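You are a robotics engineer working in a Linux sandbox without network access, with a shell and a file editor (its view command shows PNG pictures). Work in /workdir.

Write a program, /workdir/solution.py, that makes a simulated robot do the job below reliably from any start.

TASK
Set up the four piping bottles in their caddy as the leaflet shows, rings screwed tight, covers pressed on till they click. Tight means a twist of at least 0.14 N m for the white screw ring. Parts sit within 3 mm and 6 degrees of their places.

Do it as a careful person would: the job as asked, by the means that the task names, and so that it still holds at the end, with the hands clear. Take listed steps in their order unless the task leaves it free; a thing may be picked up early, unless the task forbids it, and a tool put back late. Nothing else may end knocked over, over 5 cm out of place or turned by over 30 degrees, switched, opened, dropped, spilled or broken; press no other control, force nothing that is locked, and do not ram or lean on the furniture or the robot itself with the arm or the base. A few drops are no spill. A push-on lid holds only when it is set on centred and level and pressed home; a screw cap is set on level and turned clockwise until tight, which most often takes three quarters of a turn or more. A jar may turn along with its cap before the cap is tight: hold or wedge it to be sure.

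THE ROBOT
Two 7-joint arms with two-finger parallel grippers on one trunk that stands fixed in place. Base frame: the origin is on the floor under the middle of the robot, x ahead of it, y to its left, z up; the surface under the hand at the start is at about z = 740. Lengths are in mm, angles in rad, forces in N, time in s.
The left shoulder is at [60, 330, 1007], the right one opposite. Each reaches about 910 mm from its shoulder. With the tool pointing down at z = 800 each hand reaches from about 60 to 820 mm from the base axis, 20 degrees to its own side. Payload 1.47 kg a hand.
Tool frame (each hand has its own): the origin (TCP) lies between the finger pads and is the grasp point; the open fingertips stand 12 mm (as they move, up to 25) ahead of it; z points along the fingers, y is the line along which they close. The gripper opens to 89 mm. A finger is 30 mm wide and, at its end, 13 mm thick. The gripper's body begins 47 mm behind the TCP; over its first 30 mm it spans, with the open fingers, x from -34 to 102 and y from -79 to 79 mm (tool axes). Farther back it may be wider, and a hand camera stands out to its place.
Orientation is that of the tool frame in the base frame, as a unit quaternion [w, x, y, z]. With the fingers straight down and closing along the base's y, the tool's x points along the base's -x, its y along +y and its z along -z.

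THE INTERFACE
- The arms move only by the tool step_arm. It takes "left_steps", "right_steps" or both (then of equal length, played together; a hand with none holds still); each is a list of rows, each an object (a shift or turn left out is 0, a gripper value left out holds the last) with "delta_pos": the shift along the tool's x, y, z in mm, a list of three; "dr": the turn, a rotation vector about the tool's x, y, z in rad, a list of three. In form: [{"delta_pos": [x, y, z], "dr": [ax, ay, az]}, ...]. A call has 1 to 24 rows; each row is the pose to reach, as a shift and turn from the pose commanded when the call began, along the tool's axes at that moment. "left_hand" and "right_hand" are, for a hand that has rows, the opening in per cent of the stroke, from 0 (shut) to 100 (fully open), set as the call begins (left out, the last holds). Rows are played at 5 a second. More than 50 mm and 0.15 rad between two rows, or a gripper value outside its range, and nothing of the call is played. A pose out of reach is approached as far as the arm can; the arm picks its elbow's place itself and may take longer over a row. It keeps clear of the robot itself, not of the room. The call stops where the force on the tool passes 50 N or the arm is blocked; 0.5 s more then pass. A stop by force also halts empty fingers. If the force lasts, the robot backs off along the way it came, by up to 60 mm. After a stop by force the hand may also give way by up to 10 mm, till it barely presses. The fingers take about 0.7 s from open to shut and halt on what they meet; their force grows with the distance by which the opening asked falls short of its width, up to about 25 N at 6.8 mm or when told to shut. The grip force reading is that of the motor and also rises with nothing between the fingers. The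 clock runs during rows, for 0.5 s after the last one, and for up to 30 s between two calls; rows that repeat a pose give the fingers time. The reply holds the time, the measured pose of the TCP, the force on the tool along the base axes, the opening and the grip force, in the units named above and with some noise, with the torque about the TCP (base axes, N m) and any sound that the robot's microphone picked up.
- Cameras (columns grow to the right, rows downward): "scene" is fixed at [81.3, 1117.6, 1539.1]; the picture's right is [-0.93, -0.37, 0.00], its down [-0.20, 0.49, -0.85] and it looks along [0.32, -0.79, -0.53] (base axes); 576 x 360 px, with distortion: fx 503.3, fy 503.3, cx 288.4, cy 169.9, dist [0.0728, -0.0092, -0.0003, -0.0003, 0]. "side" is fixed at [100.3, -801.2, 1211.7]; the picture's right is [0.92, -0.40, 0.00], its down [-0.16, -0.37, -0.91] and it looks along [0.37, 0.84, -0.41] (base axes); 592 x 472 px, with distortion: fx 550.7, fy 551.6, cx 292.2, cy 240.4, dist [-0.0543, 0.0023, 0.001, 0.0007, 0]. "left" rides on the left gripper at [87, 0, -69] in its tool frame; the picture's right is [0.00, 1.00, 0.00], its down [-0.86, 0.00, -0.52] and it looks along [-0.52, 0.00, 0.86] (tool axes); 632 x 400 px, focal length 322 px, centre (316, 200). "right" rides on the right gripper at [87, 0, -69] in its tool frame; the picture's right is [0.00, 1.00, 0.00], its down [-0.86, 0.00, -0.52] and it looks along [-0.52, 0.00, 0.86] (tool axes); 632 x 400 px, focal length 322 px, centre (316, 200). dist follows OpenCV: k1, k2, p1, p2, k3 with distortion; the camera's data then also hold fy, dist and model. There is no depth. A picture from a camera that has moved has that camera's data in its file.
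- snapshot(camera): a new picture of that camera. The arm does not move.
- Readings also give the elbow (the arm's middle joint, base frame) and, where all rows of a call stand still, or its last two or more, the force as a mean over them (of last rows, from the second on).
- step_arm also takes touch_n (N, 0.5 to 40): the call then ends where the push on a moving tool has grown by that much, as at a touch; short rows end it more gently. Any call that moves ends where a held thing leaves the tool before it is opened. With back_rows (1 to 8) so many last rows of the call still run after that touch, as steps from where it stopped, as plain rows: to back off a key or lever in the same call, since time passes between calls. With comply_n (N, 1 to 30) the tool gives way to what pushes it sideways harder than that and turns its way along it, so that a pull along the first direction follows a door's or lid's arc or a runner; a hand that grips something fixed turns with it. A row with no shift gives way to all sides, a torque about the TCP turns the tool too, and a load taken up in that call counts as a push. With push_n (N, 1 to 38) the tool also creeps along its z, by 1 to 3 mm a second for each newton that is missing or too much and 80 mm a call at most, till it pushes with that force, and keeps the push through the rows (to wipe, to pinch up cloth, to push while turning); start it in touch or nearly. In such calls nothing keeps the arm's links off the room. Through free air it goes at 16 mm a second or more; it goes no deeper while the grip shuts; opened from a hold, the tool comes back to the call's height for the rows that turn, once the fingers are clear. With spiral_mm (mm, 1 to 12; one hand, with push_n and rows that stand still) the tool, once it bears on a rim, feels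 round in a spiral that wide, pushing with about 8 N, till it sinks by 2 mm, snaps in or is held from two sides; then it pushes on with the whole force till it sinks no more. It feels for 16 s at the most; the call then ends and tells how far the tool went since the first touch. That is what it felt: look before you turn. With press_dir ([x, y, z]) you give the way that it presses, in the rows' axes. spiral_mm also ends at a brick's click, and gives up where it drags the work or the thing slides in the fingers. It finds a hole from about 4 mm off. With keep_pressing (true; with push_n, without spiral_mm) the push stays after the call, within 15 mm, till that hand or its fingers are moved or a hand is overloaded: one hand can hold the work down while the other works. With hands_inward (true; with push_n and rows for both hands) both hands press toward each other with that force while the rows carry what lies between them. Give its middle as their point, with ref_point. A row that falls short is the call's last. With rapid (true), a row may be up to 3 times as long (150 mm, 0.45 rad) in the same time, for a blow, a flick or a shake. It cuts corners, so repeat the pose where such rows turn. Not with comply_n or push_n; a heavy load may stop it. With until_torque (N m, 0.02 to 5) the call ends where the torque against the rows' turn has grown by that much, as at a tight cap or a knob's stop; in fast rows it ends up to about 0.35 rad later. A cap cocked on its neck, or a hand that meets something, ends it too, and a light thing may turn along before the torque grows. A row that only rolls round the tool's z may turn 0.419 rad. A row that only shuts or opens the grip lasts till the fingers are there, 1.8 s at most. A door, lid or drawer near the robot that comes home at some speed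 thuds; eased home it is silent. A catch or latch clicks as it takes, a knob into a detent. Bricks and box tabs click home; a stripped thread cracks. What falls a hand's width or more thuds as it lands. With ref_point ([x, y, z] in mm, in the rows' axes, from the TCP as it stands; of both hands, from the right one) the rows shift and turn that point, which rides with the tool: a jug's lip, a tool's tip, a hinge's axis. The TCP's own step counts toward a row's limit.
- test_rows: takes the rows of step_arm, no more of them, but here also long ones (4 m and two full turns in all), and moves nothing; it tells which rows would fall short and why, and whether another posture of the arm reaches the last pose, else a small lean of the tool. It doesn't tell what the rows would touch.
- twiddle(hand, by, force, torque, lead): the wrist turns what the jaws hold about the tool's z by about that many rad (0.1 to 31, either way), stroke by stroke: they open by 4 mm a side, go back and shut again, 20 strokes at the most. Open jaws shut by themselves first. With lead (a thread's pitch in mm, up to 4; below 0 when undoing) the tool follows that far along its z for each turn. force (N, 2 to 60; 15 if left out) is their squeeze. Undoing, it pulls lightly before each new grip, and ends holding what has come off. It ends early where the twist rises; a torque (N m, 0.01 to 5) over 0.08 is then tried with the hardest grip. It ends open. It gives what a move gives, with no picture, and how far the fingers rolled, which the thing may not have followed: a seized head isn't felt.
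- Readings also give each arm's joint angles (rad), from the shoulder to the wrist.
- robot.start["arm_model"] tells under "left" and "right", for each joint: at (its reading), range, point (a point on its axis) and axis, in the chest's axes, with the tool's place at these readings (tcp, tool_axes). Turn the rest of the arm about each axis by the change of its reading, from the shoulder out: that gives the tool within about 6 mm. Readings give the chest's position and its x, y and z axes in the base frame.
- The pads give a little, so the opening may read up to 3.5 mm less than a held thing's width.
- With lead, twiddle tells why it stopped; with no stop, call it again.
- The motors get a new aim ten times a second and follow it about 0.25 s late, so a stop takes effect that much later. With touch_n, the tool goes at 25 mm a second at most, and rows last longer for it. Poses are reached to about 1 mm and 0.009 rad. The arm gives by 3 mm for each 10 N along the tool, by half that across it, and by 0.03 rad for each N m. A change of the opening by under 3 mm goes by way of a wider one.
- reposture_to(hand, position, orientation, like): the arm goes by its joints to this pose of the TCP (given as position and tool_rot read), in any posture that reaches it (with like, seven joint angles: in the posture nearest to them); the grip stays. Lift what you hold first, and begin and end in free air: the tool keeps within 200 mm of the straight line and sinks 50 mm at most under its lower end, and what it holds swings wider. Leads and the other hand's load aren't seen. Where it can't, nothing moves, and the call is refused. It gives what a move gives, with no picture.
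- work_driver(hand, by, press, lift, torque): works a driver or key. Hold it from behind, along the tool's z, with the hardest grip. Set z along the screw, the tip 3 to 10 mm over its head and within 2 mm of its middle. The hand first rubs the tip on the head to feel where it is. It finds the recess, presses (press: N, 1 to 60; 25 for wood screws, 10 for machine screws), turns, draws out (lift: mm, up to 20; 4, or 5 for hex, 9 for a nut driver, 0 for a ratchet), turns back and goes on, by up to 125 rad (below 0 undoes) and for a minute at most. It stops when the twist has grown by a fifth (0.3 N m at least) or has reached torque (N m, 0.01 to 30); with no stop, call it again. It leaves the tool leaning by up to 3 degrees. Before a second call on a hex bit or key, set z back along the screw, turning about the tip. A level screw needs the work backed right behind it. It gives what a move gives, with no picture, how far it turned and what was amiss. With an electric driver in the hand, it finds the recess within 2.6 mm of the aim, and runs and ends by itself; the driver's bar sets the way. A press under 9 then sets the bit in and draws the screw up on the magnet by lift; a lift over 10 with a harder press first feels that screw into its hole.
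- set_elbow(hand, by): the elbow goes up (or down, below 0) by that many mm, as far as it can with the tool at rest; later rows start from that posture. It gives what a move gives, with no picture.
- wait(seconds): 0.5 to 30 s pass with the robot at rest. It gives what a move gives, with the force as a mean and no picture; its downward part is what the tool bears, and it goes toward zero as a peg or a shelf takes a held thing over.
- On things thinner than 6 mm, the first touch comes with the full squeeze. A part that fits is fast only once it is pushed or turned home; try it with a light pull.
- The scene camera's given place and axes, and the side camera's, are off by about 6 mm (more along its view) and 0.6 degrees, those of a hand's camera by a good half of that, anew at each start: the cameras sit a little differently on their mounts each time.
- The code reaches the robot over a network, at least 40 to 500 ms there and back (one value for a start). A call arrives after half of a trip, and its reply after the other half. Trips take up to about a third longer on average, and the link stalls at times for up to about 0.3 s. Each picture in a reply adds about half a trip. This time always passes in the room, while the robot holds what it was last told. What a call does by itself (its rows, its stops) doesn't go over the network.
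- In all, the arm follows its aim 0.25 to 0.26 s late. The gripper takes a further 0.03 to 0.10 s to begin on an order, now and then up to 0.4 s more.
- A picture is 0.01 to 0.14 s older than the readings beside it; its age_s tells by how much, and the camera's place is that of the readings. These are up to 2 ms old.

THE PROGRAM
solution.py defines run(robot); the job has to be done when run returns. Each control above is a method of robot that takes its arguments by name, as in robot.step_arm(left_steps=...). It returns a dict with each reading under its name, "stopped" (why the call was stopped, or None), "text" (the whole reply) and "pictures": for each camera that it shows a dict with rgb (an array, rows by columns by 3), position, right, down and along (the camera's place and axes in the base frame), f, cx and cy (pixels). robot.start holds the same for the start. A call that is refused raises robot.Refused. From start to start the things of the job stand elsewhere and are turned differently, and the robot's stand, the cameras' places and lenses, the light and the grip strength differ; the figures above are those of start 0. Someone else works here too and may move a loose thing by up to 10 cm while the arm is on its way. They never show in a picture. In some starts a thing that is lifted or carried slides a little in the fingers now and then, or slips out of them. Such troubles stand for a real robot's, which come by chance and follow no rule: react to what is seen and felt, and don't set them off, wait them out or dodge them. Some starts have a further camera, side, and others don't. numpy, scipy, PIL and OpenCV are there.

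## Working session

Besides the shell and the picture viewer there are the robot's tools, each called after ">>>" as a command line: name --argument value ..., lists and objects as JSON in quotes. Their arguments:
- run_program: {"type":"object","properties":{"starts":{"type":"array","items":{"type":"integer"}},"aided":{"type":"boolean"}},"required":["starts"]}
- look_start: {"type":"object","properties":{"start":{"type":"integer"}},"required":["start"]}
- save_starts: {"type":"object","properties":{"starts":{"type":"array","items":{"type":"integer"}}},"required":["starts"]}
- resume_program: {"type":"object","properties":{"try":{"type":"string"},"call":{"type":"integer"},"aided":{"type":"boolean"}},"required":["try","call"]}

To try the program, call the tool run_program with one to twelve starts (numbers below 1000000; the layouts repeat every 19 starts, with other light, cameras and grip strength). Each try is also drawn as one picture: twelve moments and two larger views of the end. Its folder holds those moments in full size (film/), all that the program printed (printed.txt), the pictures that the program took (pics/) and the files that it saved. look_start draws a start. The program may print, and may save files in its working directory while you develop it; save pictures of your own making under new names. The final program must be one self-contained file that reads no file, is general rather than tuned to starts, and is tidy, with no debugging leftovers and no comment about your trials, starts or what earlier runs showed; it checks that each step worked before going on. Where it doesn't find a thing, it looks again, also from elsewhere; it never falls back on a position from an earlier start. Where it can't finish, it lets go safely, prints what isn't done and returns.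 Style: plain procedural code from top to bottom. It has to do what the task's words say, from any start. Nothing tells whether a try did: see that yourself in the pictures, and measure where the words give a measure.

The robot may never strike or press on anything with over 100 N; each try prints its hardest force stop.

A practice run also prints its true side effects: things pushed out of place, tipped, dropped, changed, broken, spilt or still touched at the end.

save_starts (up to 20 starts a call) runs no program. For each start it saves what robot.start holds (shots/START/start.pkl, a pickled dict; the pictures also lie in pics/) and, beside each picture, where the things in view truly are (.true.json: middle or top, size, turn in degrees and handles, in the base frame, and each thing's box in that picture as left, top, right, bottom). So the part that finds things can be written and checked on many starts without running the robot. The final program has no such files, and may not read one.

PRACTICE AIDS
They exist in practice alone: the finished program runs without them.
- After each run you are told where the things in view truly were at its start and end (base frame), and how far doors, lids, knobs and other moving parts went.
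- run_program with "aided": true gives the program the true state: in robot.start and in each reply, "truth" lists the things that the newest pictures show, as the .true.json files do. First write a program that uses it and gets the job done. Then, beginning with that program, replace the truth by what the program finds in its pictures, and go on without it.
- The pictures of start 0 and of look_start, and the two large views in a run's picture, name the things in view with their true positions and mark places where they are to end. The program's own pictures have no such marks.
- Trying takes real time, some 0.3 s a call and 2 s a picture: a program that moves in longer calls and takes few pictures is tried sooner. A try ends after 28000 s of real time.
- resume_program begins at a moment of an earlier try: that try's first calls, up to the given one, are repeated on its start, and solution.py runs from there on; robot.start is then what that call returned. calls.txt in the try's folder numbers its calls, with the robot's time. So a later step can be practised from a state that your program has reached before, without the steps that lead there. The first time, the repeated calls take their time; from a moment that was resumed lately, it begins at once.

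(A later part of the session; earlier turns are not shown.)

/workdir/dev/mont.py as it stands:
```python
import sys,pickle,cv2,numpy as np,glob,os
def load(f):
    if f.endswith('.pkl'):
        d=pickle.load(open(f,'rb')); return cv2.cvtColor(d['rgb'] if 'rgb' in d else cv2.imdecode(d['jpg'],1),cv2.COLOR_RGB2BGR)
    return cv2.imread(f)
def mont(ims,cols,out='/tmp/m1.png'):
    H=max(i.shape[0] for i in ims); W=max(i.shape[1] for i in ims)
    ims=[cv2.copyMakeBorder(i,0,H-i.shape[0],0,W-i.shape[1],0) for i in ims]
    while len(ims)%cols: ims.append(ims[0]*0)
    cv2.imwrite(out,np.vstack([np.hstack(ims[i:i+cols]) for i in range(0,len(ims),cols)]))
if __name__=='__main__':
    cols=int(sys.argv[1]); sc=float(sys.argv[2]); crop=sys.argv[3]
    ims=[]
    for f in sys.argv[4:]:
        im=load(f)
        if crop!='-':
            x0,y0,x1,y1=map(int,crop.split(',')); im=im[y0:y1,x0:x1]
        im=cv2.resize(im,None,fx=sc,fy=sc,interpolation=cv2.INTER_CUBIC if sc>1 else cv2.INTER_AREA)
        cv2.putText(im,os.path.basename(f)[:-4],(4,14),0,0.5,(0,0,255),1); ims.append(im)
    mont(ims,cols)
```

```bash
cd /workdir; cat src/b_models.py src/c_search.py
```

```text
# ---------------------------------------------------------------- solid models

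def girdle(z, half, corner, step):
    """Points and tangents round a square with rounded corners (a circle if corner equals half)."""
    flat = 2 * (half - corner)
    side = flat + np.pi / 2 * corner
    count = max(3, round(side / step))
    run = (np.arange(count) + 0.5) / count * side
    spin = np.exp(1j * np.clip(run - flat, 0, None) / corner)
    place = half - corner + 1j * (np.minimum(run, flat) - flat / 2) + corner * spin
    quarters = 1j ** np.arange(4)[:, None]
    place, along = (place * quarters).ravel(), (1j * spin * quarters).ravel()
    return (np.column_stack([place.real, place.imag, np.full(len(place), z)]),
            np.column_stack([along.real, along.imag, np.zeros(len(place))]))


def inside(kind, points, inset=0.15):
    """Which points (in the part's frame) lie in its material."""
    wall, bore = np.array(SHAPES[kind]["wall"]).T, np.array(SHAPES[kind]["bore"]).T
    x, y, z = np.abs(points[..., 0]), np.abs(points[..., 1]), points[..., 2]
    half, corner = np.interp(z, wall[0], wall[1]), np.interp(z, wall[0], wall[2])
    out = np.hypot(np.maximum(x - half + corner, 0), np.maximum(y - half + corner, 0)) - corner
    hole = np.interp(z, bore[0], bore[1])
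    return ((z > inset) & (z < wall[0, -1] - inset) & (out < -inset)
            & ((hole == 0) | (np.hypot(x, y) > hole + inset)))


@functools.lru_cache(None)
def fixed_edges(kind):
    """A model's edges that don't depend on the view: points, tangents, and whether they are sharp."""
    if kind == "caddy":
        boxes = [(0, 0, *CADDY_SIZE[:2])]
        for x in POCKET_X:
            boxes += [(x, 0, POCKET_MOUTH, POCKET_MOUTH), (x, STRIP_Y, *STRIP_SIZE)]
        rows = []
        for x, y, length, width in boxes:
            for sign in (-0.5, 0.5):
                rows += [(x + s, y + sign * width, CADDY_SIZE[2], 1, 0, 0)
                         for s in np.linspace(-length / 2, length / 2, 2 + int(length / 7))[1:-1]]
                rows += [(x + sign * length, y + s, CADDY_SIZE[2], 0, 1, 0)
                         for s in np.linspace(-width / 2, width / 2, 4 + int(width / 10))[1:-1]]
        rows = np.array(rows, float)
        return rows[:, :3], rows[:, 3:], np.ones(len(rows), bool)
    shape = SHAPES[kind]
    rows = shape["marks"] + [row for row in shape["wall"] if row not in shape["marks"]]
    rings = [girdle(*row, shape["step"]) for row in rows]
    sharp = [np.full(len(ring[0]), row in shape["marks"]) for row, ring in zip(rows, rings)]
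    return np.vstack([r[0] for r in rings]), np.vstack([r[1] for r in rings]), np.concatenate(sharp)


def flank_lines(kind, eye):
    """Points and tangents on the lines along which the view grazes a part's wall."""
    shape = SHAPES[kind]
    points, tangents = [], []
    for (z0, half0, r0), (z1, half1, r1) in itertools.pairwise(shape["wall"]):
        count = round((z1 - z0) / shape["step"])
        if count == 0 or half0 - r0 != half1 - r1:
            continue
        share = (np.arange(count)[:, None] + 0.5) / count
        for centre in {(sx * (half0 - r0), sy * (half0 - r0)) for sx in (-1, 1) for sy in (-1, 1)}:
            sight = eye[:2] - centre
            cosine = (r0 + (r1 - r0) / (z1 - z0) * (eye[2] - z0)) / (np.hypot(*sight) + 1e-9)
            if abs(cosine) >= 1:
                continue
            for angle in np.arctan2(sight[1], sight[0]) + np.arccos(cosine) * np.array([-1, 1]):
                way = np.array([np.cos(angle), np.sin(angle)])
                low, high = np.append(centre + r0 * way, z0), np.append(centre + r1 * way, z1)
                points.append(low + share * (high - low))
                tangents.append(np.tile(unit(high - low), (count, 1)))
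    return points, tangents


def seen_edges(kind, eye):
    """The points and tangents of a model's edges that are seen from eye (all in its frame)."""
    points, tangents, sharp = fixed_edges(kind)
    if kind == "caddy":
        return points, tangents
    more_points, more_tangents = flank_lines(kind, eye)
    points, tangents = np.vstack([points] + more_points), np.vstack([tangents] + more_tangents)
    sharp = np.append(sharp, np.zeros(len(points) - len(sharp), bool))
    steps = np.append([-4.0, -2.0, -1.0], np.geomspace(0.7, 1.1 * height(kind) + 15, 22))
    hit = inside(kind, points[:, None] + steps[:, None] * unit(eye - points)[:, None])
    keep = ~hit[:, 3:].any(1) & (sharp | ~hit[:, :3].any(1)) & ~inside(kind, points, 0.3)
    if eye[2] > 0:
        outward = np.hypot(points[:, 0], points[:, 1]) > SHAPES[kind]["bore"][0][1] + 0.1
        keep &= (points[:, 2] > 0) | outward
    return points[keep], tangents[keep]


def streaks(eye):
    """Points and tangents on the side of a nozzle that faces eye: the steel gleams along these lines."""
    wall = np.array(SHAPES["nozzle"]["wall"]).T
    z, angle = (grid.ravel() for grid in np.meshgrid(np.arange(4.0, 29, 3), np.linspace(-0.9, 0.9, 7)))
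    angle = angle + np.arctan2(eye[1], eye[0])
    outward = np.column_stack([np.cos(angle), np.sin(angle), np.zeros(len(angle))])
    low, high = (outward * np.interp(z + k, wall[0], wall[1])[:, None] + UP * (z + k)[:, None] for k in (0, 1))
    return low, unit(high - low)


def tip_length(gap):
    """How far the fingertips stand ahead of the TCP at this opening."""
    return np.interp(gap, [0, 27, 53, 70, 89], [25, 25, 22.5, 19, 12])


def finger_boxes(gap):
    """Boxes (x0, x1, y0, y1, z0, z1 in the tool frame) round the fingers and their links."""
    tip, y = tip_length(gap), gap / 2
    boxes = [(-15, 15, y, y + 7, tip - 40, tip), (-9, 9, y, y + 13, tip - 40, tip - 9),
             (-15, 15, y, y + 19, tip - 55, tip - 38), (-15, 15, y + 3, y + 32, tip - 70, tip - 52)]
    return boxes + [(x0, x1, -y1, -y0, z0, z1) for x0, x1, y0, y1, z0, z1 in boxes]


# ---------------------------------------------------------------- pictures

def make_view(picture, hand, tcp, tool, gap):
    """A picture with what is needed to measure in it."""
    image = cv2.GaussianBlur(np.asarray(picture["rgb"], np.float32), (0, 0), 0.8)
    dx, dy = (cv2.Sobel(image, cv2.CV_32F, *order) / 8 for order in ((1, 0), (0, 1)))
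    twice = np.dstack([(dx * dx - dy * dy).mean(2), 2 * (dx * dy).mean(2)])
    power = np.hypot(twice[..., 0], twice[..., 1])
    floor = max(9.0, 8 * float(np.median(power)))
    axes = Rotation.from_matrix(np.column_stack([picture[k] for k in ("right", "down", "along")]))
    view = {"hand": hand, "image": image, "tcp": tcp, "tool": tool, "gap": gap, "f": picture["f"],
            "centre": np.array([picture["cx"], picture["cy"]]) - 0.5,
            "given": (np.array(picture["position"], float), axes.as_matrix()),
            "edges": twice / (cv2.dilate(power, np.ones((3, 3))) + floor)[..., None]}
    aim_view(view)
    view["clear"] = np.ones(power.shape, np.uint8)
    for box in finger_boxes(gap):
        corners = np.array(list(itertools.product(box[:2], box[2:4], box[4:])))
        hull = cv2.convexHull(project(view, tcp + corners @ tool.T).astype(np.int32))
        cv2.fillConvexPoly(view["clear"], hull, 0)
    view["clear"] = cv2.erode(view["clear"], np.ones((13, 13)), borderValue=0)
    return view


def aim_view(view):
    """Sets the camera's true place from the given one and the measured error of its mount."""
    place, axes = view["given"]
    mount = world["mount"].get(view["hand"], np.zeros(6))
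    view["eye"], view["axes"] = place + axes @ mount[:3], axes @ turn(mount[3:])


def project(view, points):
    q = (points - view["eye"]) @ view["axes"]
    return view["centre"] + view["f"] * q[..., :2] / np.maximum(q[..., 2:], 1.0)


def sample(image, pixels):
    """The image's values at the pixels (any shape, last axis column and row); zero outside it."""
    flat = pixels.reshape(-1, 2).astype(np.float32)
    padded = np.pad(flat, ((0, 1024 - len(flat) % 1024), (0, 0))).reshape(-1, 1024, 2)
    values = cv2.remap(image, padded, None, cv2.INTER_LINEAR)
    return values.reshape(-1, *image.shape[2:])[:len(flat)].reshape(pixels.shape[:-1] + image.shape[2:])


def covered(points, eye, others):
    """Which points are hidden from eye by these parts."""
    hidden = np.zeros(len(points), bool)
    rays = points[:, None] + np.arange(2.0, 170.0, 4.0)[:, None] * unit(eye - points)[:, None]
    for other in others:
        if np.linalg.norm(rays[:, ::5] - middle(other), axis=2).min() < 0.6 * height(other["kind"]) + 25:
            hidden |= inside(other["kind"], (rays - other["p"]) @ other["R"], -1.0).any(1)
    return hidden


def lines_in(view, thing, local, tangents):
    """Short lines on a thing as a view shows them: their base-frame points, pixels and normals."""
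    points = point_of(thing, local)
    pixels = project(view, points)
    return points, pixels, unit(project(view, points + tangents @ thing["R"].T) - pixels)[:, ::-1] * (1, -1)


def expected_edges(thing, view, others=()):
    """Where a thing's edges should show: base-frame points, pixels, normals, and the share in sight."""
    local, tangents = seen_edges(thing["kind"], (view["eye"] - thing["p"]) @ thing["R"])
    showing = local[:, 2] >= thing.get("sunk", 0)
    points, pixels, normals = lines_in(view, thing, local[showing], tangents[showing])
    keep = (sample(view["clear"], pixels) > 0.5) | bool(thing.get("held"))
    if len(others) and keep.any():
        keep &= ~covered(points, view["eye"], others)
    return points[keep], pixels[keep], normals[keep], keep.mean()


def edge_fit_at(view, pixels, normals):
    """How well the picture has an edge with that normal at each pixel: 1 at best, about 0 by chance."""
    edges = sample(view["edges"], pixels)
    nx, ny = normals[..., 0], normals[..., 1]
    return edges[..., 0] * (nx * nx - ny * ny) + edges[..., 1] * 2 * nx * ny


def balance(directions):
    """Weights that give each direction of edge a like say, however long it is."""
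    weights = ((unit(directions) @ unit(directions).T) ** 12).sum(1) ** -0.8
    return weights / weights.sum()


def match(thing, view, others=()):
    """How well a thing's model matches one picture, or None if it is mostly out of sight."""
    _, pixels, normals, share = expected_edges(thing, view, others)
    if share < (0.25 if thing["kind"] == "caddy" or "sunk" in thing else 0.6):
        return None
    near = pixels + np.array([-0.7, 0.0, 0.7])[:, None, None] * normals
    score = edge_fit_at(view, near, normals).max(0) @ balance(normals)
    if thing["kind"] == "nozzle":
        _, pixels, normals = lines_in(view, thing, *streaks((view["eye"] - thing["p"]) @ thing["R"]))
        score += GLEAM * max(0, edge_fit_at(view, pixels, normals).mean() - 0.12)
    return float(score)


def nearest_edges(view, pixels, normals, reach):
    """The offset along each normal to the most likely edge, and that edge's weight."""
    offsets = np.arange(-reach - 0.5, reach + 0.6, 0.5)
    line = pixels[:, None] + offsets[:, None] * normals[:, None]
    strength = edge_fit_at(view, line, normals[:, None])
    step = 0.7 * normals[:, None]
    slope = np.linalg.norm(sample(view["image"], line + step) - sample(view["image"], line - step), axis=2)
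    peak = (slope[:, 1:-1] >= slope[:, :-2]) & (slope[:, 1:-1] > slope[:, 2:])
    merit = peak * np.maximum(strength[:, 1:-1], 0) * slope[:, 1:-1] ** 0.3
    merit *= np.exp(-0.5 * (offsets[1:-1] / reach) ** 2)
    rows, best = np.arange(len(pixels)), merit.argmax(1) + 1
    before, top, after = (slope[rows, best + k] for k in (-1, 0, 1))
    fine = np.clip(0.5 * (before - after) / (before - 2 * top + after - 1e-6), -0.5, 0.5)
    return offsets[best] + 0.5 * fine, np.maximum(strength[rows, best], 0) * (merit.max(1) > 0)


def best_shift(view, pixels, normals, reach):
    """The shift of all the pixels together, by up to reach, that lays them best on edges."""
    shifts = np.array(list(itertools.product(np.arange(-reach, reach + 0.1, 1.5), repeat=2)))
    scores = edge_fit_at(view, pixels + shifts[:, None], normals) @ balance(normals)
    return shifts[np.argmax(scores * (1 - 0.15 * (shifts ** 2).sum(1) / reach ** 2))]


def fit(thing, views, spread, reaches=(4, 3, 2, 1.5), others=(), mounts=False):
    """The thing, moved to where its edges match the views best.

    spread tells how far it may be off, as shifts along and turns about the base axes (six
    figures, or a covariance); reaches, how many pixels away edges are sought in each round.
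    With mounts, the errors of the cameras' mounts are fitted too.
    """
    thing = dict(thing)
    spread = np.array(spread, float)
    stiffness = np.zeros((18, 18))
    stiffness[:6, :6] = np.linalg.inv((np.diag(spread ** 2) if spread.ndim == 1 else spread) + 1e-9 * np.eye(6))
    stiffness[6:, 6:] = np.diag(np.tile([2.5, 2.5, 5.0] + [0.008] * 3, 2) ** -2.0) * (1 if mounts else 1e12)
    state = np.zeros(18)
    if mounts:
        state[6:] = np.concatenate([world["mount"].get(hand, np.zeros(6)) for hand in ("left", "right")])
    for reach in reaches:
        rows, offsets, weights = [np.zeros((0, 18))], [[]], [[]]
        for view in views:
            points, pixels, normals, _ = expected_edges(thing, view, others)
            if len(points) < 8:
                continue
            shift = best_shift(view, pixels, normals, reach) if reach > 4 else np.zeros(2)
            offset, weight = nearest_edges(view, pixels + shift, normals, min(reach, 4))
            offset += normals @ shift
            q = (points - view["eye"]) @ view["axes"]
            grad = np.column_stack([normals, -(normals * q[:, :2]).sum(1) / q[:, 2]]) * view["f"] / q[:, 2:]
            row = np.zeros((len(q), 18))
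            row[:, :3] = grad @ view["axes"].T
            row[:, 3:6] = np.cross(points - middle(thing), row[:, :3])
            first = 6 if view["hand"] == "left" else 12
            row[:, first:first + 6] = -np.hstack([grad, np.cross(q, grad)])
            rows.append(row), offsets.append(offset), weights.append(weight)
        rows, offsets, weights = np.vstack(rows), np.concatenate(offsets), np.concatenate(weights)
        change = np.zeros(18)
        for width in np.geomspace(reach, 0.3 * min(reach, 4), 8):
            trust = 0.5 * weights / (1 + ((offsets - rows @ change) / width) ** 2)
            change = np.linalg.solve(stiffness + (rows.T * trust) @ rows,
                                     (rows.T * trust) @ offsets - stiffness @ state)
        state += change
        centre = middle(thing) + change[:3]
        thing["R"] = turn(change[3:6]) @ thing["R"]
        thing["p"] = centre - thing["R"][:, 2] * height(thing["kind"]) / 2
        if mounts:
            world["mount"] = {"left": state[6:12].copy(), "right": state[12:].copy()}
            for view in views:
                aim_view(view)
    return thing


# ---------------------------------------------------------------- searching

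def level_edges(view):
    """A view's edges with the directions that they have on a level plane, and their weights, at half size."""
    if "level" not in view:
        rays = (np.dstack(np.indices(view["clear"].shape)[::-1]) - view["centre"]) / view["f"]
        twice = view["edges"][..., 0] + 1j * view["edges"][..., 1]
        way = np.exp(0.5j * np.angle(twice))
        normals = np.dstack([way.real, way.imag, -way.real * rays[..., 0] - way.imag * rays[..., 1]]) @ view["axes"].T
        level = np.abs(twice) * np.exp(2j * np.arctan2(normals[..., 1], normals[..., 0]))
        steep = np.maximum(-unit(np.dstack([rays, np.ones(level.shape)])) @ view["axes"][2], 0)
        field = np.dstack([level.real, level.imag, np.ones(level.shape)]) * (view["clear"] * steep ** 2)[..., None]
        view["level"] = cv2.pyrDown(field.astype(np.float32))
    return view["level"]


def edge_layer(views, area, z):
    """The edges that the views agree on at height z over an area (x0, x1, y0, y1), cell by cell."""
    size = (int((area[3] - area[2]) / CELL), int((area[1] - area[0]) / CELL))
    total = np.zeros((size[1], size[0], 3), np.float32)
    for view in views:
        lens = np.array([[view["f"], 0, view["centre"][0]], [0, view["f"], view["centre"][1]], [0, 0, 2]])
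        plane = np.column_stack([(0, CELL, 0), (CELL, 0, 0), (area[0], area[2], z) - view["eye"]])
        total += cv2.warpPerspective(level_edges(view), lens @ view["axes"].T @ plane, size,
                                     flags=cv2.INTER_LINEAR | cv2.WARP_INVERSE_MAP)
    return total[..., :2] / (total[..., 2:] + 0.3)


def posed(kind, centre, tilt=0.0, yaw=0.0):
    """A thing with its middle at centre and its axis tilted toward the heading yaw."""
    axes = turn(UP * yaw) @ turn([0, tilt, 0])
    return {"kind": kind, "R": axes, "p": np.asarray(centre, float) - axes[:, 2] * height(kind) / 2}


def short_edges(field):
    """An edge layer without the lines that run on to both sides."""
    twice = field[..., 0] + 1j * field[..., 1]
    way = 1j * np.exp(0.5j * np.angle(twice)) * 24 / CELL
    cells = np.dstack(np.indices(twice.shape)[::-1])
    same = [(sample(field, cells + sign * np.dstack([way.imag, way.real])) * field).sum(2) for sign in (-1, 1)]
    return field * np.clip(1 - 1.3 * np.minimum(*same) / (np.abs(twice) ** 2 + 1e-4), 0, 1)[..., None].astype(np.float32)


def layers(views, area):
    """A function that gives the two padded edge fields at a height over the table."""
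    @functools.lru_cache(18)
    def layer(lift, short):
        field = edge_layer(views, area, world["table"] + lift)
        return [np.pad(part, BORDER) for part in cv2.split(short_edges(field) if short else field)]
    return layer


def template(thing):
    """The level lines of a thing seen from above: their points, and weights that hold their directions."""
    eye = (UP * 3000 - thing["p"]) @ thing["R"]
    local, tangents = seen_edges(thing["kind"], eye)
    level = np.abs(tangents @ thing["R"][2]) < 0.7
    local, tangents = local[level], tangents[level]
    weights = balance(tangents @ thing["R"][:2].T)
    if thing["kind"] == "nozzle" and is_lying(thing):
        more, more_tangents = streaks(eye)
        local, tangents = np.vstack([local, more]), np.vstack([tangents, more_tangents])
        weights = np.append(weights, np.full(len(more), GLEAM / len(more)))
    return point_of(thing, local), -weights * np.exp(2j * np.arctan2(tangents @ thing["R"][1], tangents @ thing["R"][0]))


def propose(kind, stance, layer, area):
    """Things of one kind and stance where the edges seen from above fit them, the best first."""
    tilt, lift, period, steps = stance
    small = height(kind) < 40
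    best, best_yaw = np.zeros((2, *layer(0, small)[0].shape), np.float32)[:, BORDER:-BORDER, BORDER:-BORDER]
    for yaw in np.arange(steps) * period / steps:
        score = np.zeros(best.shape, np.float32)
        for (x, y, z), weight in zip(*template(posed(kind, UP * lift, tilt, yaw))):
            row, column = BORDER + round(x / CELL), BORDER + round(y / CELL)
            for field, factor in zip(layer(3 * round(z / 3 + 0.3 * small), small), (weight.real, weight.imag)):
                cv2.scaleAdd(field[row:row + best.shape[0], column:column + best.shape[1]], factor, score, dst=score)
        best_yaw[score > best] = yaw
        best = np.maximum(best, score)
    rows, columns = np.nonzero((best == cv2.dilate(best, np.ones((5, 5)))) & (best > 0.03))
    for k in np.argsort(-best[rows, columns]):
        centre = (area[0] + CELL * rows[k], area[2] + CELL * columns[k], world["table"] + lift)
        yield posed(kind, centre, tilt, best_yaw[rows[k], columns[k]])


def support(thing, views, others=()):
    """How well the views bear a thing out; nearer views count more, and a single one counts less."""
    scores = [(match(thing, view, others), view) for view in views]
    rows = np.array([(score, min(1.0, 330 / np.linalg.norm(view["eye"] - middle(thing))) ** 2)
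                     for score, view in scores if score is not None] + [(0, 0.25)])
    return float(rows[:, 0] @ rows[:, 1] / rows[:, 1].sum())


def views_of(thing, views, count):
    """The nearest views that have the thing's middle in their frame."""
    def framed(view):
        return np.all(np.abs(project(view, middle(thing)) - view["centre"]) < view["centre"])
    return sorted(filter(framed, views), key=lambda view: np.linalg.norm(view["eye"] - middle(thing)))[:count]


def texture(view):
    """A view's fine pattern at half size, with its contrast evened out, and the matrix that projects into it."""
    small = cv2.resize(np.log(view["image"].mean(2) + 20), None, fx=0.5, fy=0.5, interpolation=cv2.INTER_AREA)
    fine = small - cv2.GaussianBlur(small, (0, 0), 2.0)
    fine *= cv2.erode(view["clear"], np.ones((5, 5)))[::2, ::2] / np.sqrt(cv2.blur(fine * fine, (7, 7)) + 0.012 ** 2)
    (column, row), f = (view["centre"] - 0.5) / 2, view["f"] / 2
    return fine, np.array([[f, 0, column], [0, f, row], [0, 0, 1]]) @ view["axes"].T


def depth_points(view, others):
    """The points of a view whose height is plain from how its pattern recurs in other views."""
    own, lens = texture(view)
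    back, above = np.linalg.inv(lens), view["eye"][2] - world["table"]
    drops = 1 / np.linspace(1 / (above + 8), 2 / above, 80)
    scores = np.zeros((len(drops), *own[::2, ::2].shape), np.float32)
    for other in others:
        pattern, lens = texture(other)
        for score, drop in zip(scores, drops):
            mapping = lens @ (np.eye(3) - np.outer(view["eye"] - other["eye"], UP) / drop) @ back
            laid = cv2.warpPerspective(pattern, mapping, own.shape[::-1], flags=cv2.INTER_LINEAR | cv2.WARP_INVERSE_MAP)
            score += np.maximum(cv2.blur(own * laid, (9, 9))[::2, ::2], 0) ** 2
    best, top = scores.argmax(0), scores.max(0)
    rival = np.where(np.abs(np.arange(len(drops))[:, None, None] - best) > 4, scores, 0).max(0)
    rows, columns = np.nonzero((top > 0.6) & (rival < 0.7 * top))
    rays = np.column_stack([2 * columns, 2 * rows, np.ones(len(rows))]) @ back.T
    return view["eye"] - rays * (drops[best[rows, columns]] / rays[:, 2])[:, None]


def relief(views):
    """Points above the table on whatever stands there, each found from two views at least."""
    clouds = [depth_points(view, sorted(views, key=lambda other: np.linalg.norm(other["eye"] - view["eye"]))[1:6])
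              for view in views]
    points = np.vstack(clouds)
    votes = sum(spatial.KDTree(cloud).query(points, distance_upper_bound=4)[0] < 4 for cloud in clouds)
    return points[(votes > 1) & (points[:, 2] > world["table"] + 3)]


def measure_grey(views):
    """Notes how the table's colour comes out in each camera."""
    for hand in SIDE:
        pixels = np.vstack([view["image"][::6, ::6][view["clear"][::6, ::6] > 0] for view in views if view["hand"] == hand])
        logs = np.log(pixels[(pixels.max(1) < 245) & (pixels.min(1) > 50)])
        world["grey"][hand] = np.exp(np.median(logs - logs.mean(1, keepdims=True), 0) + np.median(logs.mean(1)))


def colour_misfits(thing, views, spots=None):
    """How far the colour of a thing's wall, or of spots on it, is from each colour that its kind comes in."""
    colours = []
    for view in views:
        local, eye = spots, (view["eye"] - thing["p"]) @ thing["R"]
        if spots is None:
            radius = 0.9 * SHAPES[thing["kind"]]["wall"][1][1]
            local = [(radius * np.cos(angle), radius * np.sin(angle), share * height(thing["kind"]))
                     for angle in np.arctan2(eye[1], eye[0]) + np.linspace(-0.8, 0.8, 5) for share in (0.2, 0.35, 0.5)]
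        pixels = project(view, point_of(thing, local))
        pixels = pixels[sample(view["clear"], pixels) > 0.5]
        under_shoulder = thing["kind"] == "bottle" and np.hypot(*eye[:2]) < 0.33 * eye[2]
        if len(pixels) > 0.6 * len(local) and not under_shoulder:
            colours.append(np.log((np.median(sample(view["image"], pixels), 0) + 5) / world["grey"][view["hand"]]))
    if not colours:
        return {name: float(name != thing.get("flavour")) for name in TINTS[thing["kind"]]}
    red, green, blue = np.median(colours, 0)
    tint = np.array([red - green, blue - green, (red + green + blue) / 3])
    return {name: float(np.linalg.norm((tint - known) * (1, 1, 0.4))) for name, known in TINTS[thing["kind"]].items()}
```

```bash
cd /workdir; cat dev/wrap.py dev/main_drop.py dev/lib.py; for r in 76 85; do echo == $r; grep -n -E 'DROP|FAKE|drag|put down|=====' runs/023_start$r/log.txt | cut -c1-150 | head -50; done
```

```text
# ================================================================ development only
import pickle as _pk, time as _tm, traceback as _tb
np.set_printoptions(precision=1, suppress=True, linewidth=220)
_LOG = open('log.txt', 'w'); _N = [0, 0]; _T0 = _tm.time(); _TRUTH = [None]
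def log(*a):
    r = world['reading'] or {}
    print('[%4.0f #%d p%d]' % (r.get('clock', 0), _N[1], _N[0]), *a, file=_LOG, flush=True)
class _Spy:
    def __init__(s, robot): s.r = robot; s.n = 0
    def __getattr__(s, k):
        f = getattr(s.r, k)
        if k in ('start', 'Refused'): return f
        def call(**kw):
            r = f(**kw); s.n += 1; _N[1] = s.n
            if r.get('truth'): _TRUTH[0] = r['truth']
            if k == 'snapshot':
                _N[0] += 1; c = kw['camera']
                d = dict(r['pictures'][c]); d['jpg'] = cv2.imencode('.png', d.pop('rgb'))[1]; d['truth'] = r.get('truth'); d['cam'] = c; d['mount'] = dict(world['mount'])
                d['read'] = {a: b for a, b in world['reading'].items() if a not in ('pictures', 'truth', 'arm_model')}
                _pk.dump(d, open('s%03d_%s.pkl' % (_N[0], c), 'wb'))
            elif k != 'test_rows':
                ex = [l[:170 if "of reach" in l else 70] for l in r['text'].split('\n') if l and not l.startswith(('left_', 'right_', 'chest', 'clock', 'left joints', 'right joints', 'truth'))]
                h = kw.get('hand') or ('left' if 'left_steps' in kw else 'right')
                print('#%d p%d [%5.0f] %s %s' % (s.n, _N[0], r['clock'], k, h), np.array(r[h + '_position']), 'F', r[h + '_ft_force'], 'gap', r[h + '_finger_gap'], {a: b for a, b in kw.items() if 'steps' not in a}, ex, file=_CALLS, flush=True)
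            return r
        return call
_CALLS = open('moves.txt', 'w')

def show(t):
    return '%s%s%s%.2f(%.0f,%.0f,%.0f)' % (t['kind'][0], 'ULD'[int(round(np.degrees(np.arccos(np.clip(t['R'][2, 2], -1, 1))) / 90))], (t.get('flavour') or '')[:2], t.get('score', 0), *middle(t))
def keep(tag, view, things, others=()):
    _pk.dump((things, list(others)), open('k%03d_%s.pk' % (_N[0], tag), 'wb'))
_MARKS = {}; _LIMIT = [5000, 9]
def mark(*a):
    _MARKS[a] = _MARKS.get(a, 0) + 1
    if a != ('end',) and (_tm.time() - _T0 > _LIMIT[0] or _MARKS[a] > _LIMIT[1]):
        mark('end'); raise SystemError('watchdog')
    log('=====', *a, 'real %.0f cpu %.0f' % (_tm.time() - _T0, _tm.process_time()))
    _pk.dump({k: v for k, v in world.items() if k != 'reading'}, open('w%04d.pk' % _N[1], 'wb'))
_gb = get_bearings
def get_bearings(robot):
    import fcntl, os, select, resource
    if world['caddy'] is not None: return True
    while True:
        for k in range(7):
            f = open('/tmp/slot%d' % k, 'w')
            try: fcntl.flock(f, fcntl.LOCK_EX | fcntl.LOCK_NB)
            except OSError: continue
            r = _gb(robot); f.close(); log('slot', k, 'MB', resource.getrusage(0).ru_maxrss // 1000); return r
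        select.select([], [], [], 3)
_run = run
def run(robot):
    robot = _Spy(robot)
    if _STATE:
        import base64, zlib
        world.update(_pk.loads(zlib.decompress(base64.b64decode(_STATE)))); robot.n = _N[1] = _CALL
    try:
        (_MAIN or _run)(robot)
    except Exception:
        log(_tb.format_exc()); raise
    mark('end')
_MAIN = None

_LIMIT[0] = 8000
_ins, _DROPS, _RNG = insert, {"bottle": 1, "nozzle": 1, "ring": 2, "cover": 2, "caddy": 1}, [None]
def insert(robot, hand, grip, flavour):
    kind = grip["kind"]
    if _RNG[0] is None: _RNG[0] = np.random.default_rng(int(abs(world["caddy"]["p"][0]) * 1000))
    rng = _RNG[0]
    cost, pose = plan_seat(hand, grip, flavour, obstacles(world["stacks"][flavour]))
    if cost < np.inf and _DROPS[kind] and rng.random() < 0.35:
        _DROPS[kind] -= 1
        start = measured(hand)[0]; way = np.append((pose - start)[:2], [0, 0, 0])
        share = rng.uniform(0.0, 0.5)
        if travel(robot, hand, start + share * way):
            move(robot, hand, start + (share + 0.2) * way, FULL_GAP); set_gap(robot, hand, 0)
            log('DROP', kind, measured(hand)[0][:3])
    elif cost < np.inf and _DROPS["caddy"] and rng.random() < 0.06:
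        _DROPS["caddy"] = 0
        c = world["caddy"]; a = rng.uniform(0, 6.28)
        move_caddy(dict(c, p=c["p"] + rng.uniform(30, 90) * np.array([np.cos(a), np.sin(a), 0]), R=turn(UP * rng.uniform(-0.15, 0.15)) @ c["R"]))
        log('FAKE CADDY SHIFT', world["caddy"]["p"] - c["p"])
    return _ins(robot, hand, grip, flavour)
import glob,pickle,json,os,sys,time
for f in sorted(glob.glob('/workdir/src/[a-y]_*.py')): exec(compile(open(f).read(),f,'exec'))
np.set_printoptions(precision=2,suppress=True,linewidth=200)
sys.path.insert(0,'/workdir/dev')
from mont import mont
from tools import truth
def qR(q): return Rotation.from_quat([q[1],q[2],q[3],q[0]]).as_matrix()
def loadv(f):
    d=pickle.load(open(f,'rb')); h=d['cam']; r=d['read']
    if 'jpg' in d: d['rgb']=cv2.imdecode(d.pop('jpg'),1)
    v=make_view(d,h,np.array(r[h+'_position'],float),qR(r[h+'_tool_rot']),r[h+'_finger_gap']); v['rgb']=d['rgb']; v['file']=f; v['truth']=d.get('truth'); v['raw']=d
    return v
def loadvs(pat): return [loadv(f) for f in sorted(glob.glob('/workdir/runs/'+pat))]
def T(kind,x,y,z,yaw=0,**k): return dict(kind=kind,p=np.array([x,y,z],float),R=turn([0,0,np.radians(yaw)]),**k)
def overlay(v,things,sc=4,box=None,others=(),size=None):
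    px=np.vstack([expected_edges(t,v,others)[1] for t in things]+[np.zeros((0,2))])
    if box is None:
        c=project(v,middle(things[0])) if len(px)==0 else (px.min(0)+px.max(0))/2
        hw=int(max(20,0 if len(px)==0 else np.ptp(px,axis=0).max()/2+10)); box=(int(c[0])-hw,int(c[1])-hw,2*hw,2*hw)
    if size: sc=size/box[2]
    M=np.array([[sc,0,-box[0]*sc],[0,sc,-box[1]*sc]],float)
    im=cv2.warpAffine(np.ascontiguousarray(v['rgb'][...,::-1]),M,(int(box[2]*sc),int(box[3]*sc)),flags=cv2.INTER_CUBIC)
    for p in px: cv2.circle(im,tuple(np.round((p-box[:2])*sc).astype(int).tolist()),1,(255,0,0),-1)
    return im
def label(im,s,y=12): cv2.putText(im,s,(2,y),0,0.4,(0,0,255),1); return im
def log(*a): print(*a)
def keep(*a): pass
def mark(*a): pass
def show(t):
    return '%s%s%s%.2f(%.0f,%.0f,%.0f)' % (t['kind'][0], 'ULD'[int(round(np.degrees(np.arccos(np.clip(t['R'][2, 2], -1, 1))) / 90))], (t.get('flavour') or '')[:2], t.get('score', 0), *middle(t))
def setw(run,call):
    f=max((f for f in glob.glob('/workdir/runs/%s/w*.pk'%run) if int(f[-7:-3])<=call)); world.update(pickle.load(open(f,'rb')))
def pv(run,*ns): return [loadv(glob.glob('/workdir/runs/%s/s%03d_*.pkl'%(run,n))[0]) for n in ns]
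def kept(run,n,tag='*'): return [(f.split('_')[-1][:-3],)+pickle.load(open(f,'rb')) for f in sorted(glob.glob('/workdir/runs/%s/k%03d_%s.pk'%(run,n,tag)))]
== 76
4:[ 121 #81 p34] ===== bottle pistachio real 398 cpu 122
11:[ 203 #107 p38] DROP bottle [385.5 259.  984.8]
13:[ 212 #114 p41] ===== bottle pistachio real 495 cpu 134
16:[ 226 #120 p44] drag ('left', array([380. , 381.7, 808.4,   1. ,   0. ]), array([ 38.9, -38.9,   0. ]))
19:[ 255 #128 p44] ===== bottle pistachio real 540 cpu 140
28:[ 310 #154 p49] put down [585.4 259.8 782.7  42.7   0. ] [ 0.1  0.5  0.   2.  -0.   0.7 -2.3]
32:[ 337 #161 p49] ===== bottle pistachio real 632 cpu 157
41:[ 390 #183 p54] put down [559.8 233.  821.1  39.5  64.7] [-0.5  1.3  0.8  0.9 -0.   1.9 -2.2]
45:[ 419 #190 p54] ===== bottle pistachio real 734 cpu 175
52:[ 467 #213 p58] FAKE CADDY SHIFT [-78.7  -8.2   0. ]
60:[ 514 #238 p66] ===== bottle raspberry real 859 cpu 191
73:[ 582 #270 p73] ===== bottle chocolate real 938 cpu 201
81:[ 639 #297 p80] ===== bottle chocolate real 1029 cpu 224
92:[ 789 #369 p109] put down [468.  387.5 782.5  61.1  -0.3] [-0.1  0.2 -0.   2.5 -0.   0.5 -2.2]
96:[ 824 #376 p109] ===== bottle chocolate real 1588 cpu 374
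105:[ 872 #398 p114] put down [467.5 387.  783.3  61.1  -0.1] [-0.1  0.2 -0.   2.5 -0.   0.5 -2.2]
109:[ 905 #405 p114] ===== bottle chocolate real 1714 cpu 399
118:[ 956 #428 p119] put down [468.1 387.7 781.9  61.1   0.2] [-0.2  0.2  0.   2.5 -0.   0.5 -2.2]
122:[ 988 #435 p119] ===== bottle chocolate real 1862 cpu 424
131:[1035 #458 p124] put down [467.8 387.9 782.5  61.1   0.1] [-0.1  0.2  0.   2.5 -0.   0.5 -2.2]
135:[1060 #465 p124] ===== bottle chocolate real 1953 cpu 439
144:[1112 #489 p129] put down [468.3 388.2 781.8  61.1   0.1] [-0.2  0.2  0.   2.5 -0.   0.5 -2.2]
148:[1138 #496 p129] ===== bottle chocolate real 2042 cpu 458
157:[1186 #518 p134] put down [468.4 388.3 782.   61.1   0.1] [-0.2  0.2  0.   2.5 -0.   0.5 -2.2]
161:[1210 #525 p134] ===== bottle chocolate real 2108 cpu 474
170:[1257 #548 p139] put down [468.1 388.2 781.8  61.1  -0.2] [-0.1  0.2 -0.   2.5 -0.   0.5 -2.2]
174:[1285 #555 p139] ===== bottle chocolate real 2220 cpu 491
183:[1331 #577 p144] put down [467.8 387.6 781.6  61.1  -0.3] [-0.1  0.2 -0.   2.5 -0.   0.5 -2.2]
187:[1360 #584 p144] ===== bottle toffee real 2354 cpu 511
200:[1423 #615 p151] ===== end real 2419 cpu 518
== 85
4:[ 104 #72 p34] ===== bottle toffee real 273 cpu 59
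17:[ 196 #104 p41] ===== bottle chocolate real 359 cpu 63
24:[ 244 #128 p45] DROP bottle [447.  113.  983.7]
26:[ 253 #135 p48] ===== bottle chocolate real 430 cpu 74
35:[ 301 #158 p53] put down [460.5 285.1 780.5  43.5   0.2] [ 0.1  0.1  0.   2.5 -0.   0.5 -2.3]
39:[ 325 #165 p53] ===== bottle chocolate real 516 cpu 84
48:[ 370 #187 p58] put down [460.2 284.6 780.6  43.5  -0. ] [ 0.1  0.1  0.   2.5 -0.   0.5 -2.3]
52:[ 393 #194 p58] ===== bottle chocolate real 594 cpu 97
61:[ 449 #224 p63] put down [460.4 285.  781.6  43.5   0.1] [ 0.1  0.1  0.   2.5 -0.   0.5 -2.3]
65:[ 474 #231 p63] ===== bottle chocolate real 686 cpu 112
74:[ 532 #260 p68] put down [460.4 285.  781.2  43.5   0.4] [ 0.1  0.1  0.   2.5 -0.   0.5 -2.3]
78:[ 558 #267 p68] ===== bottle chocolate real 798 cpu 131
87:[ 621 #301 p73] put down [460.4 285.1 780.7  43.5   0.1] [ 0.1  0.1  0.   2.5 -0.   0.5 -2.3]
91:[ 646 #308 p73] ===== bottle chocolate real 906 cpu 149
100:[ 709 #341 p78] put down [460.3 285.  782.5  43.5  -0.1] [ 0.1  0.1 -0.   2.5 -0.   0.5 -2.3]
104:[ 735 #348 p78] ===== bottle chocolate real 1025 cpu 169
113:[ 785 #373 p83] put down [460.4 284.8 781.1  43.5   0.3] [ 0.1  0.1  0.   2.5 -0.   0.5 -2.3]
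117:[ 810 #380 p83] ===== bottle chocolate real 1113 cpu 187
126:[ 864 #407 p88] put down [460.8 285.1 787.8  43.5   0.1] [ 0.1  0.1  0.   2.5 -0.   0.5 -2.3]
130:[ 892 #414 p88] ===== bottle raspberry real 1234 cpu 208
144:[ 955 #449 p95] ===== bottle pistachio real 1306 cpu 214
164:[1070 #515 p114] put down [499.8 -24.8 829.4  41.3   0.2] [ 0.7  0.5  0.   1.8 -0.   0.9 -1.7]
168:[1107 #523 p114] ===== bottle pistachio real 1565 cpu 244
191:[1208 #580 p125] ===== end real 1676 cpu 255
```

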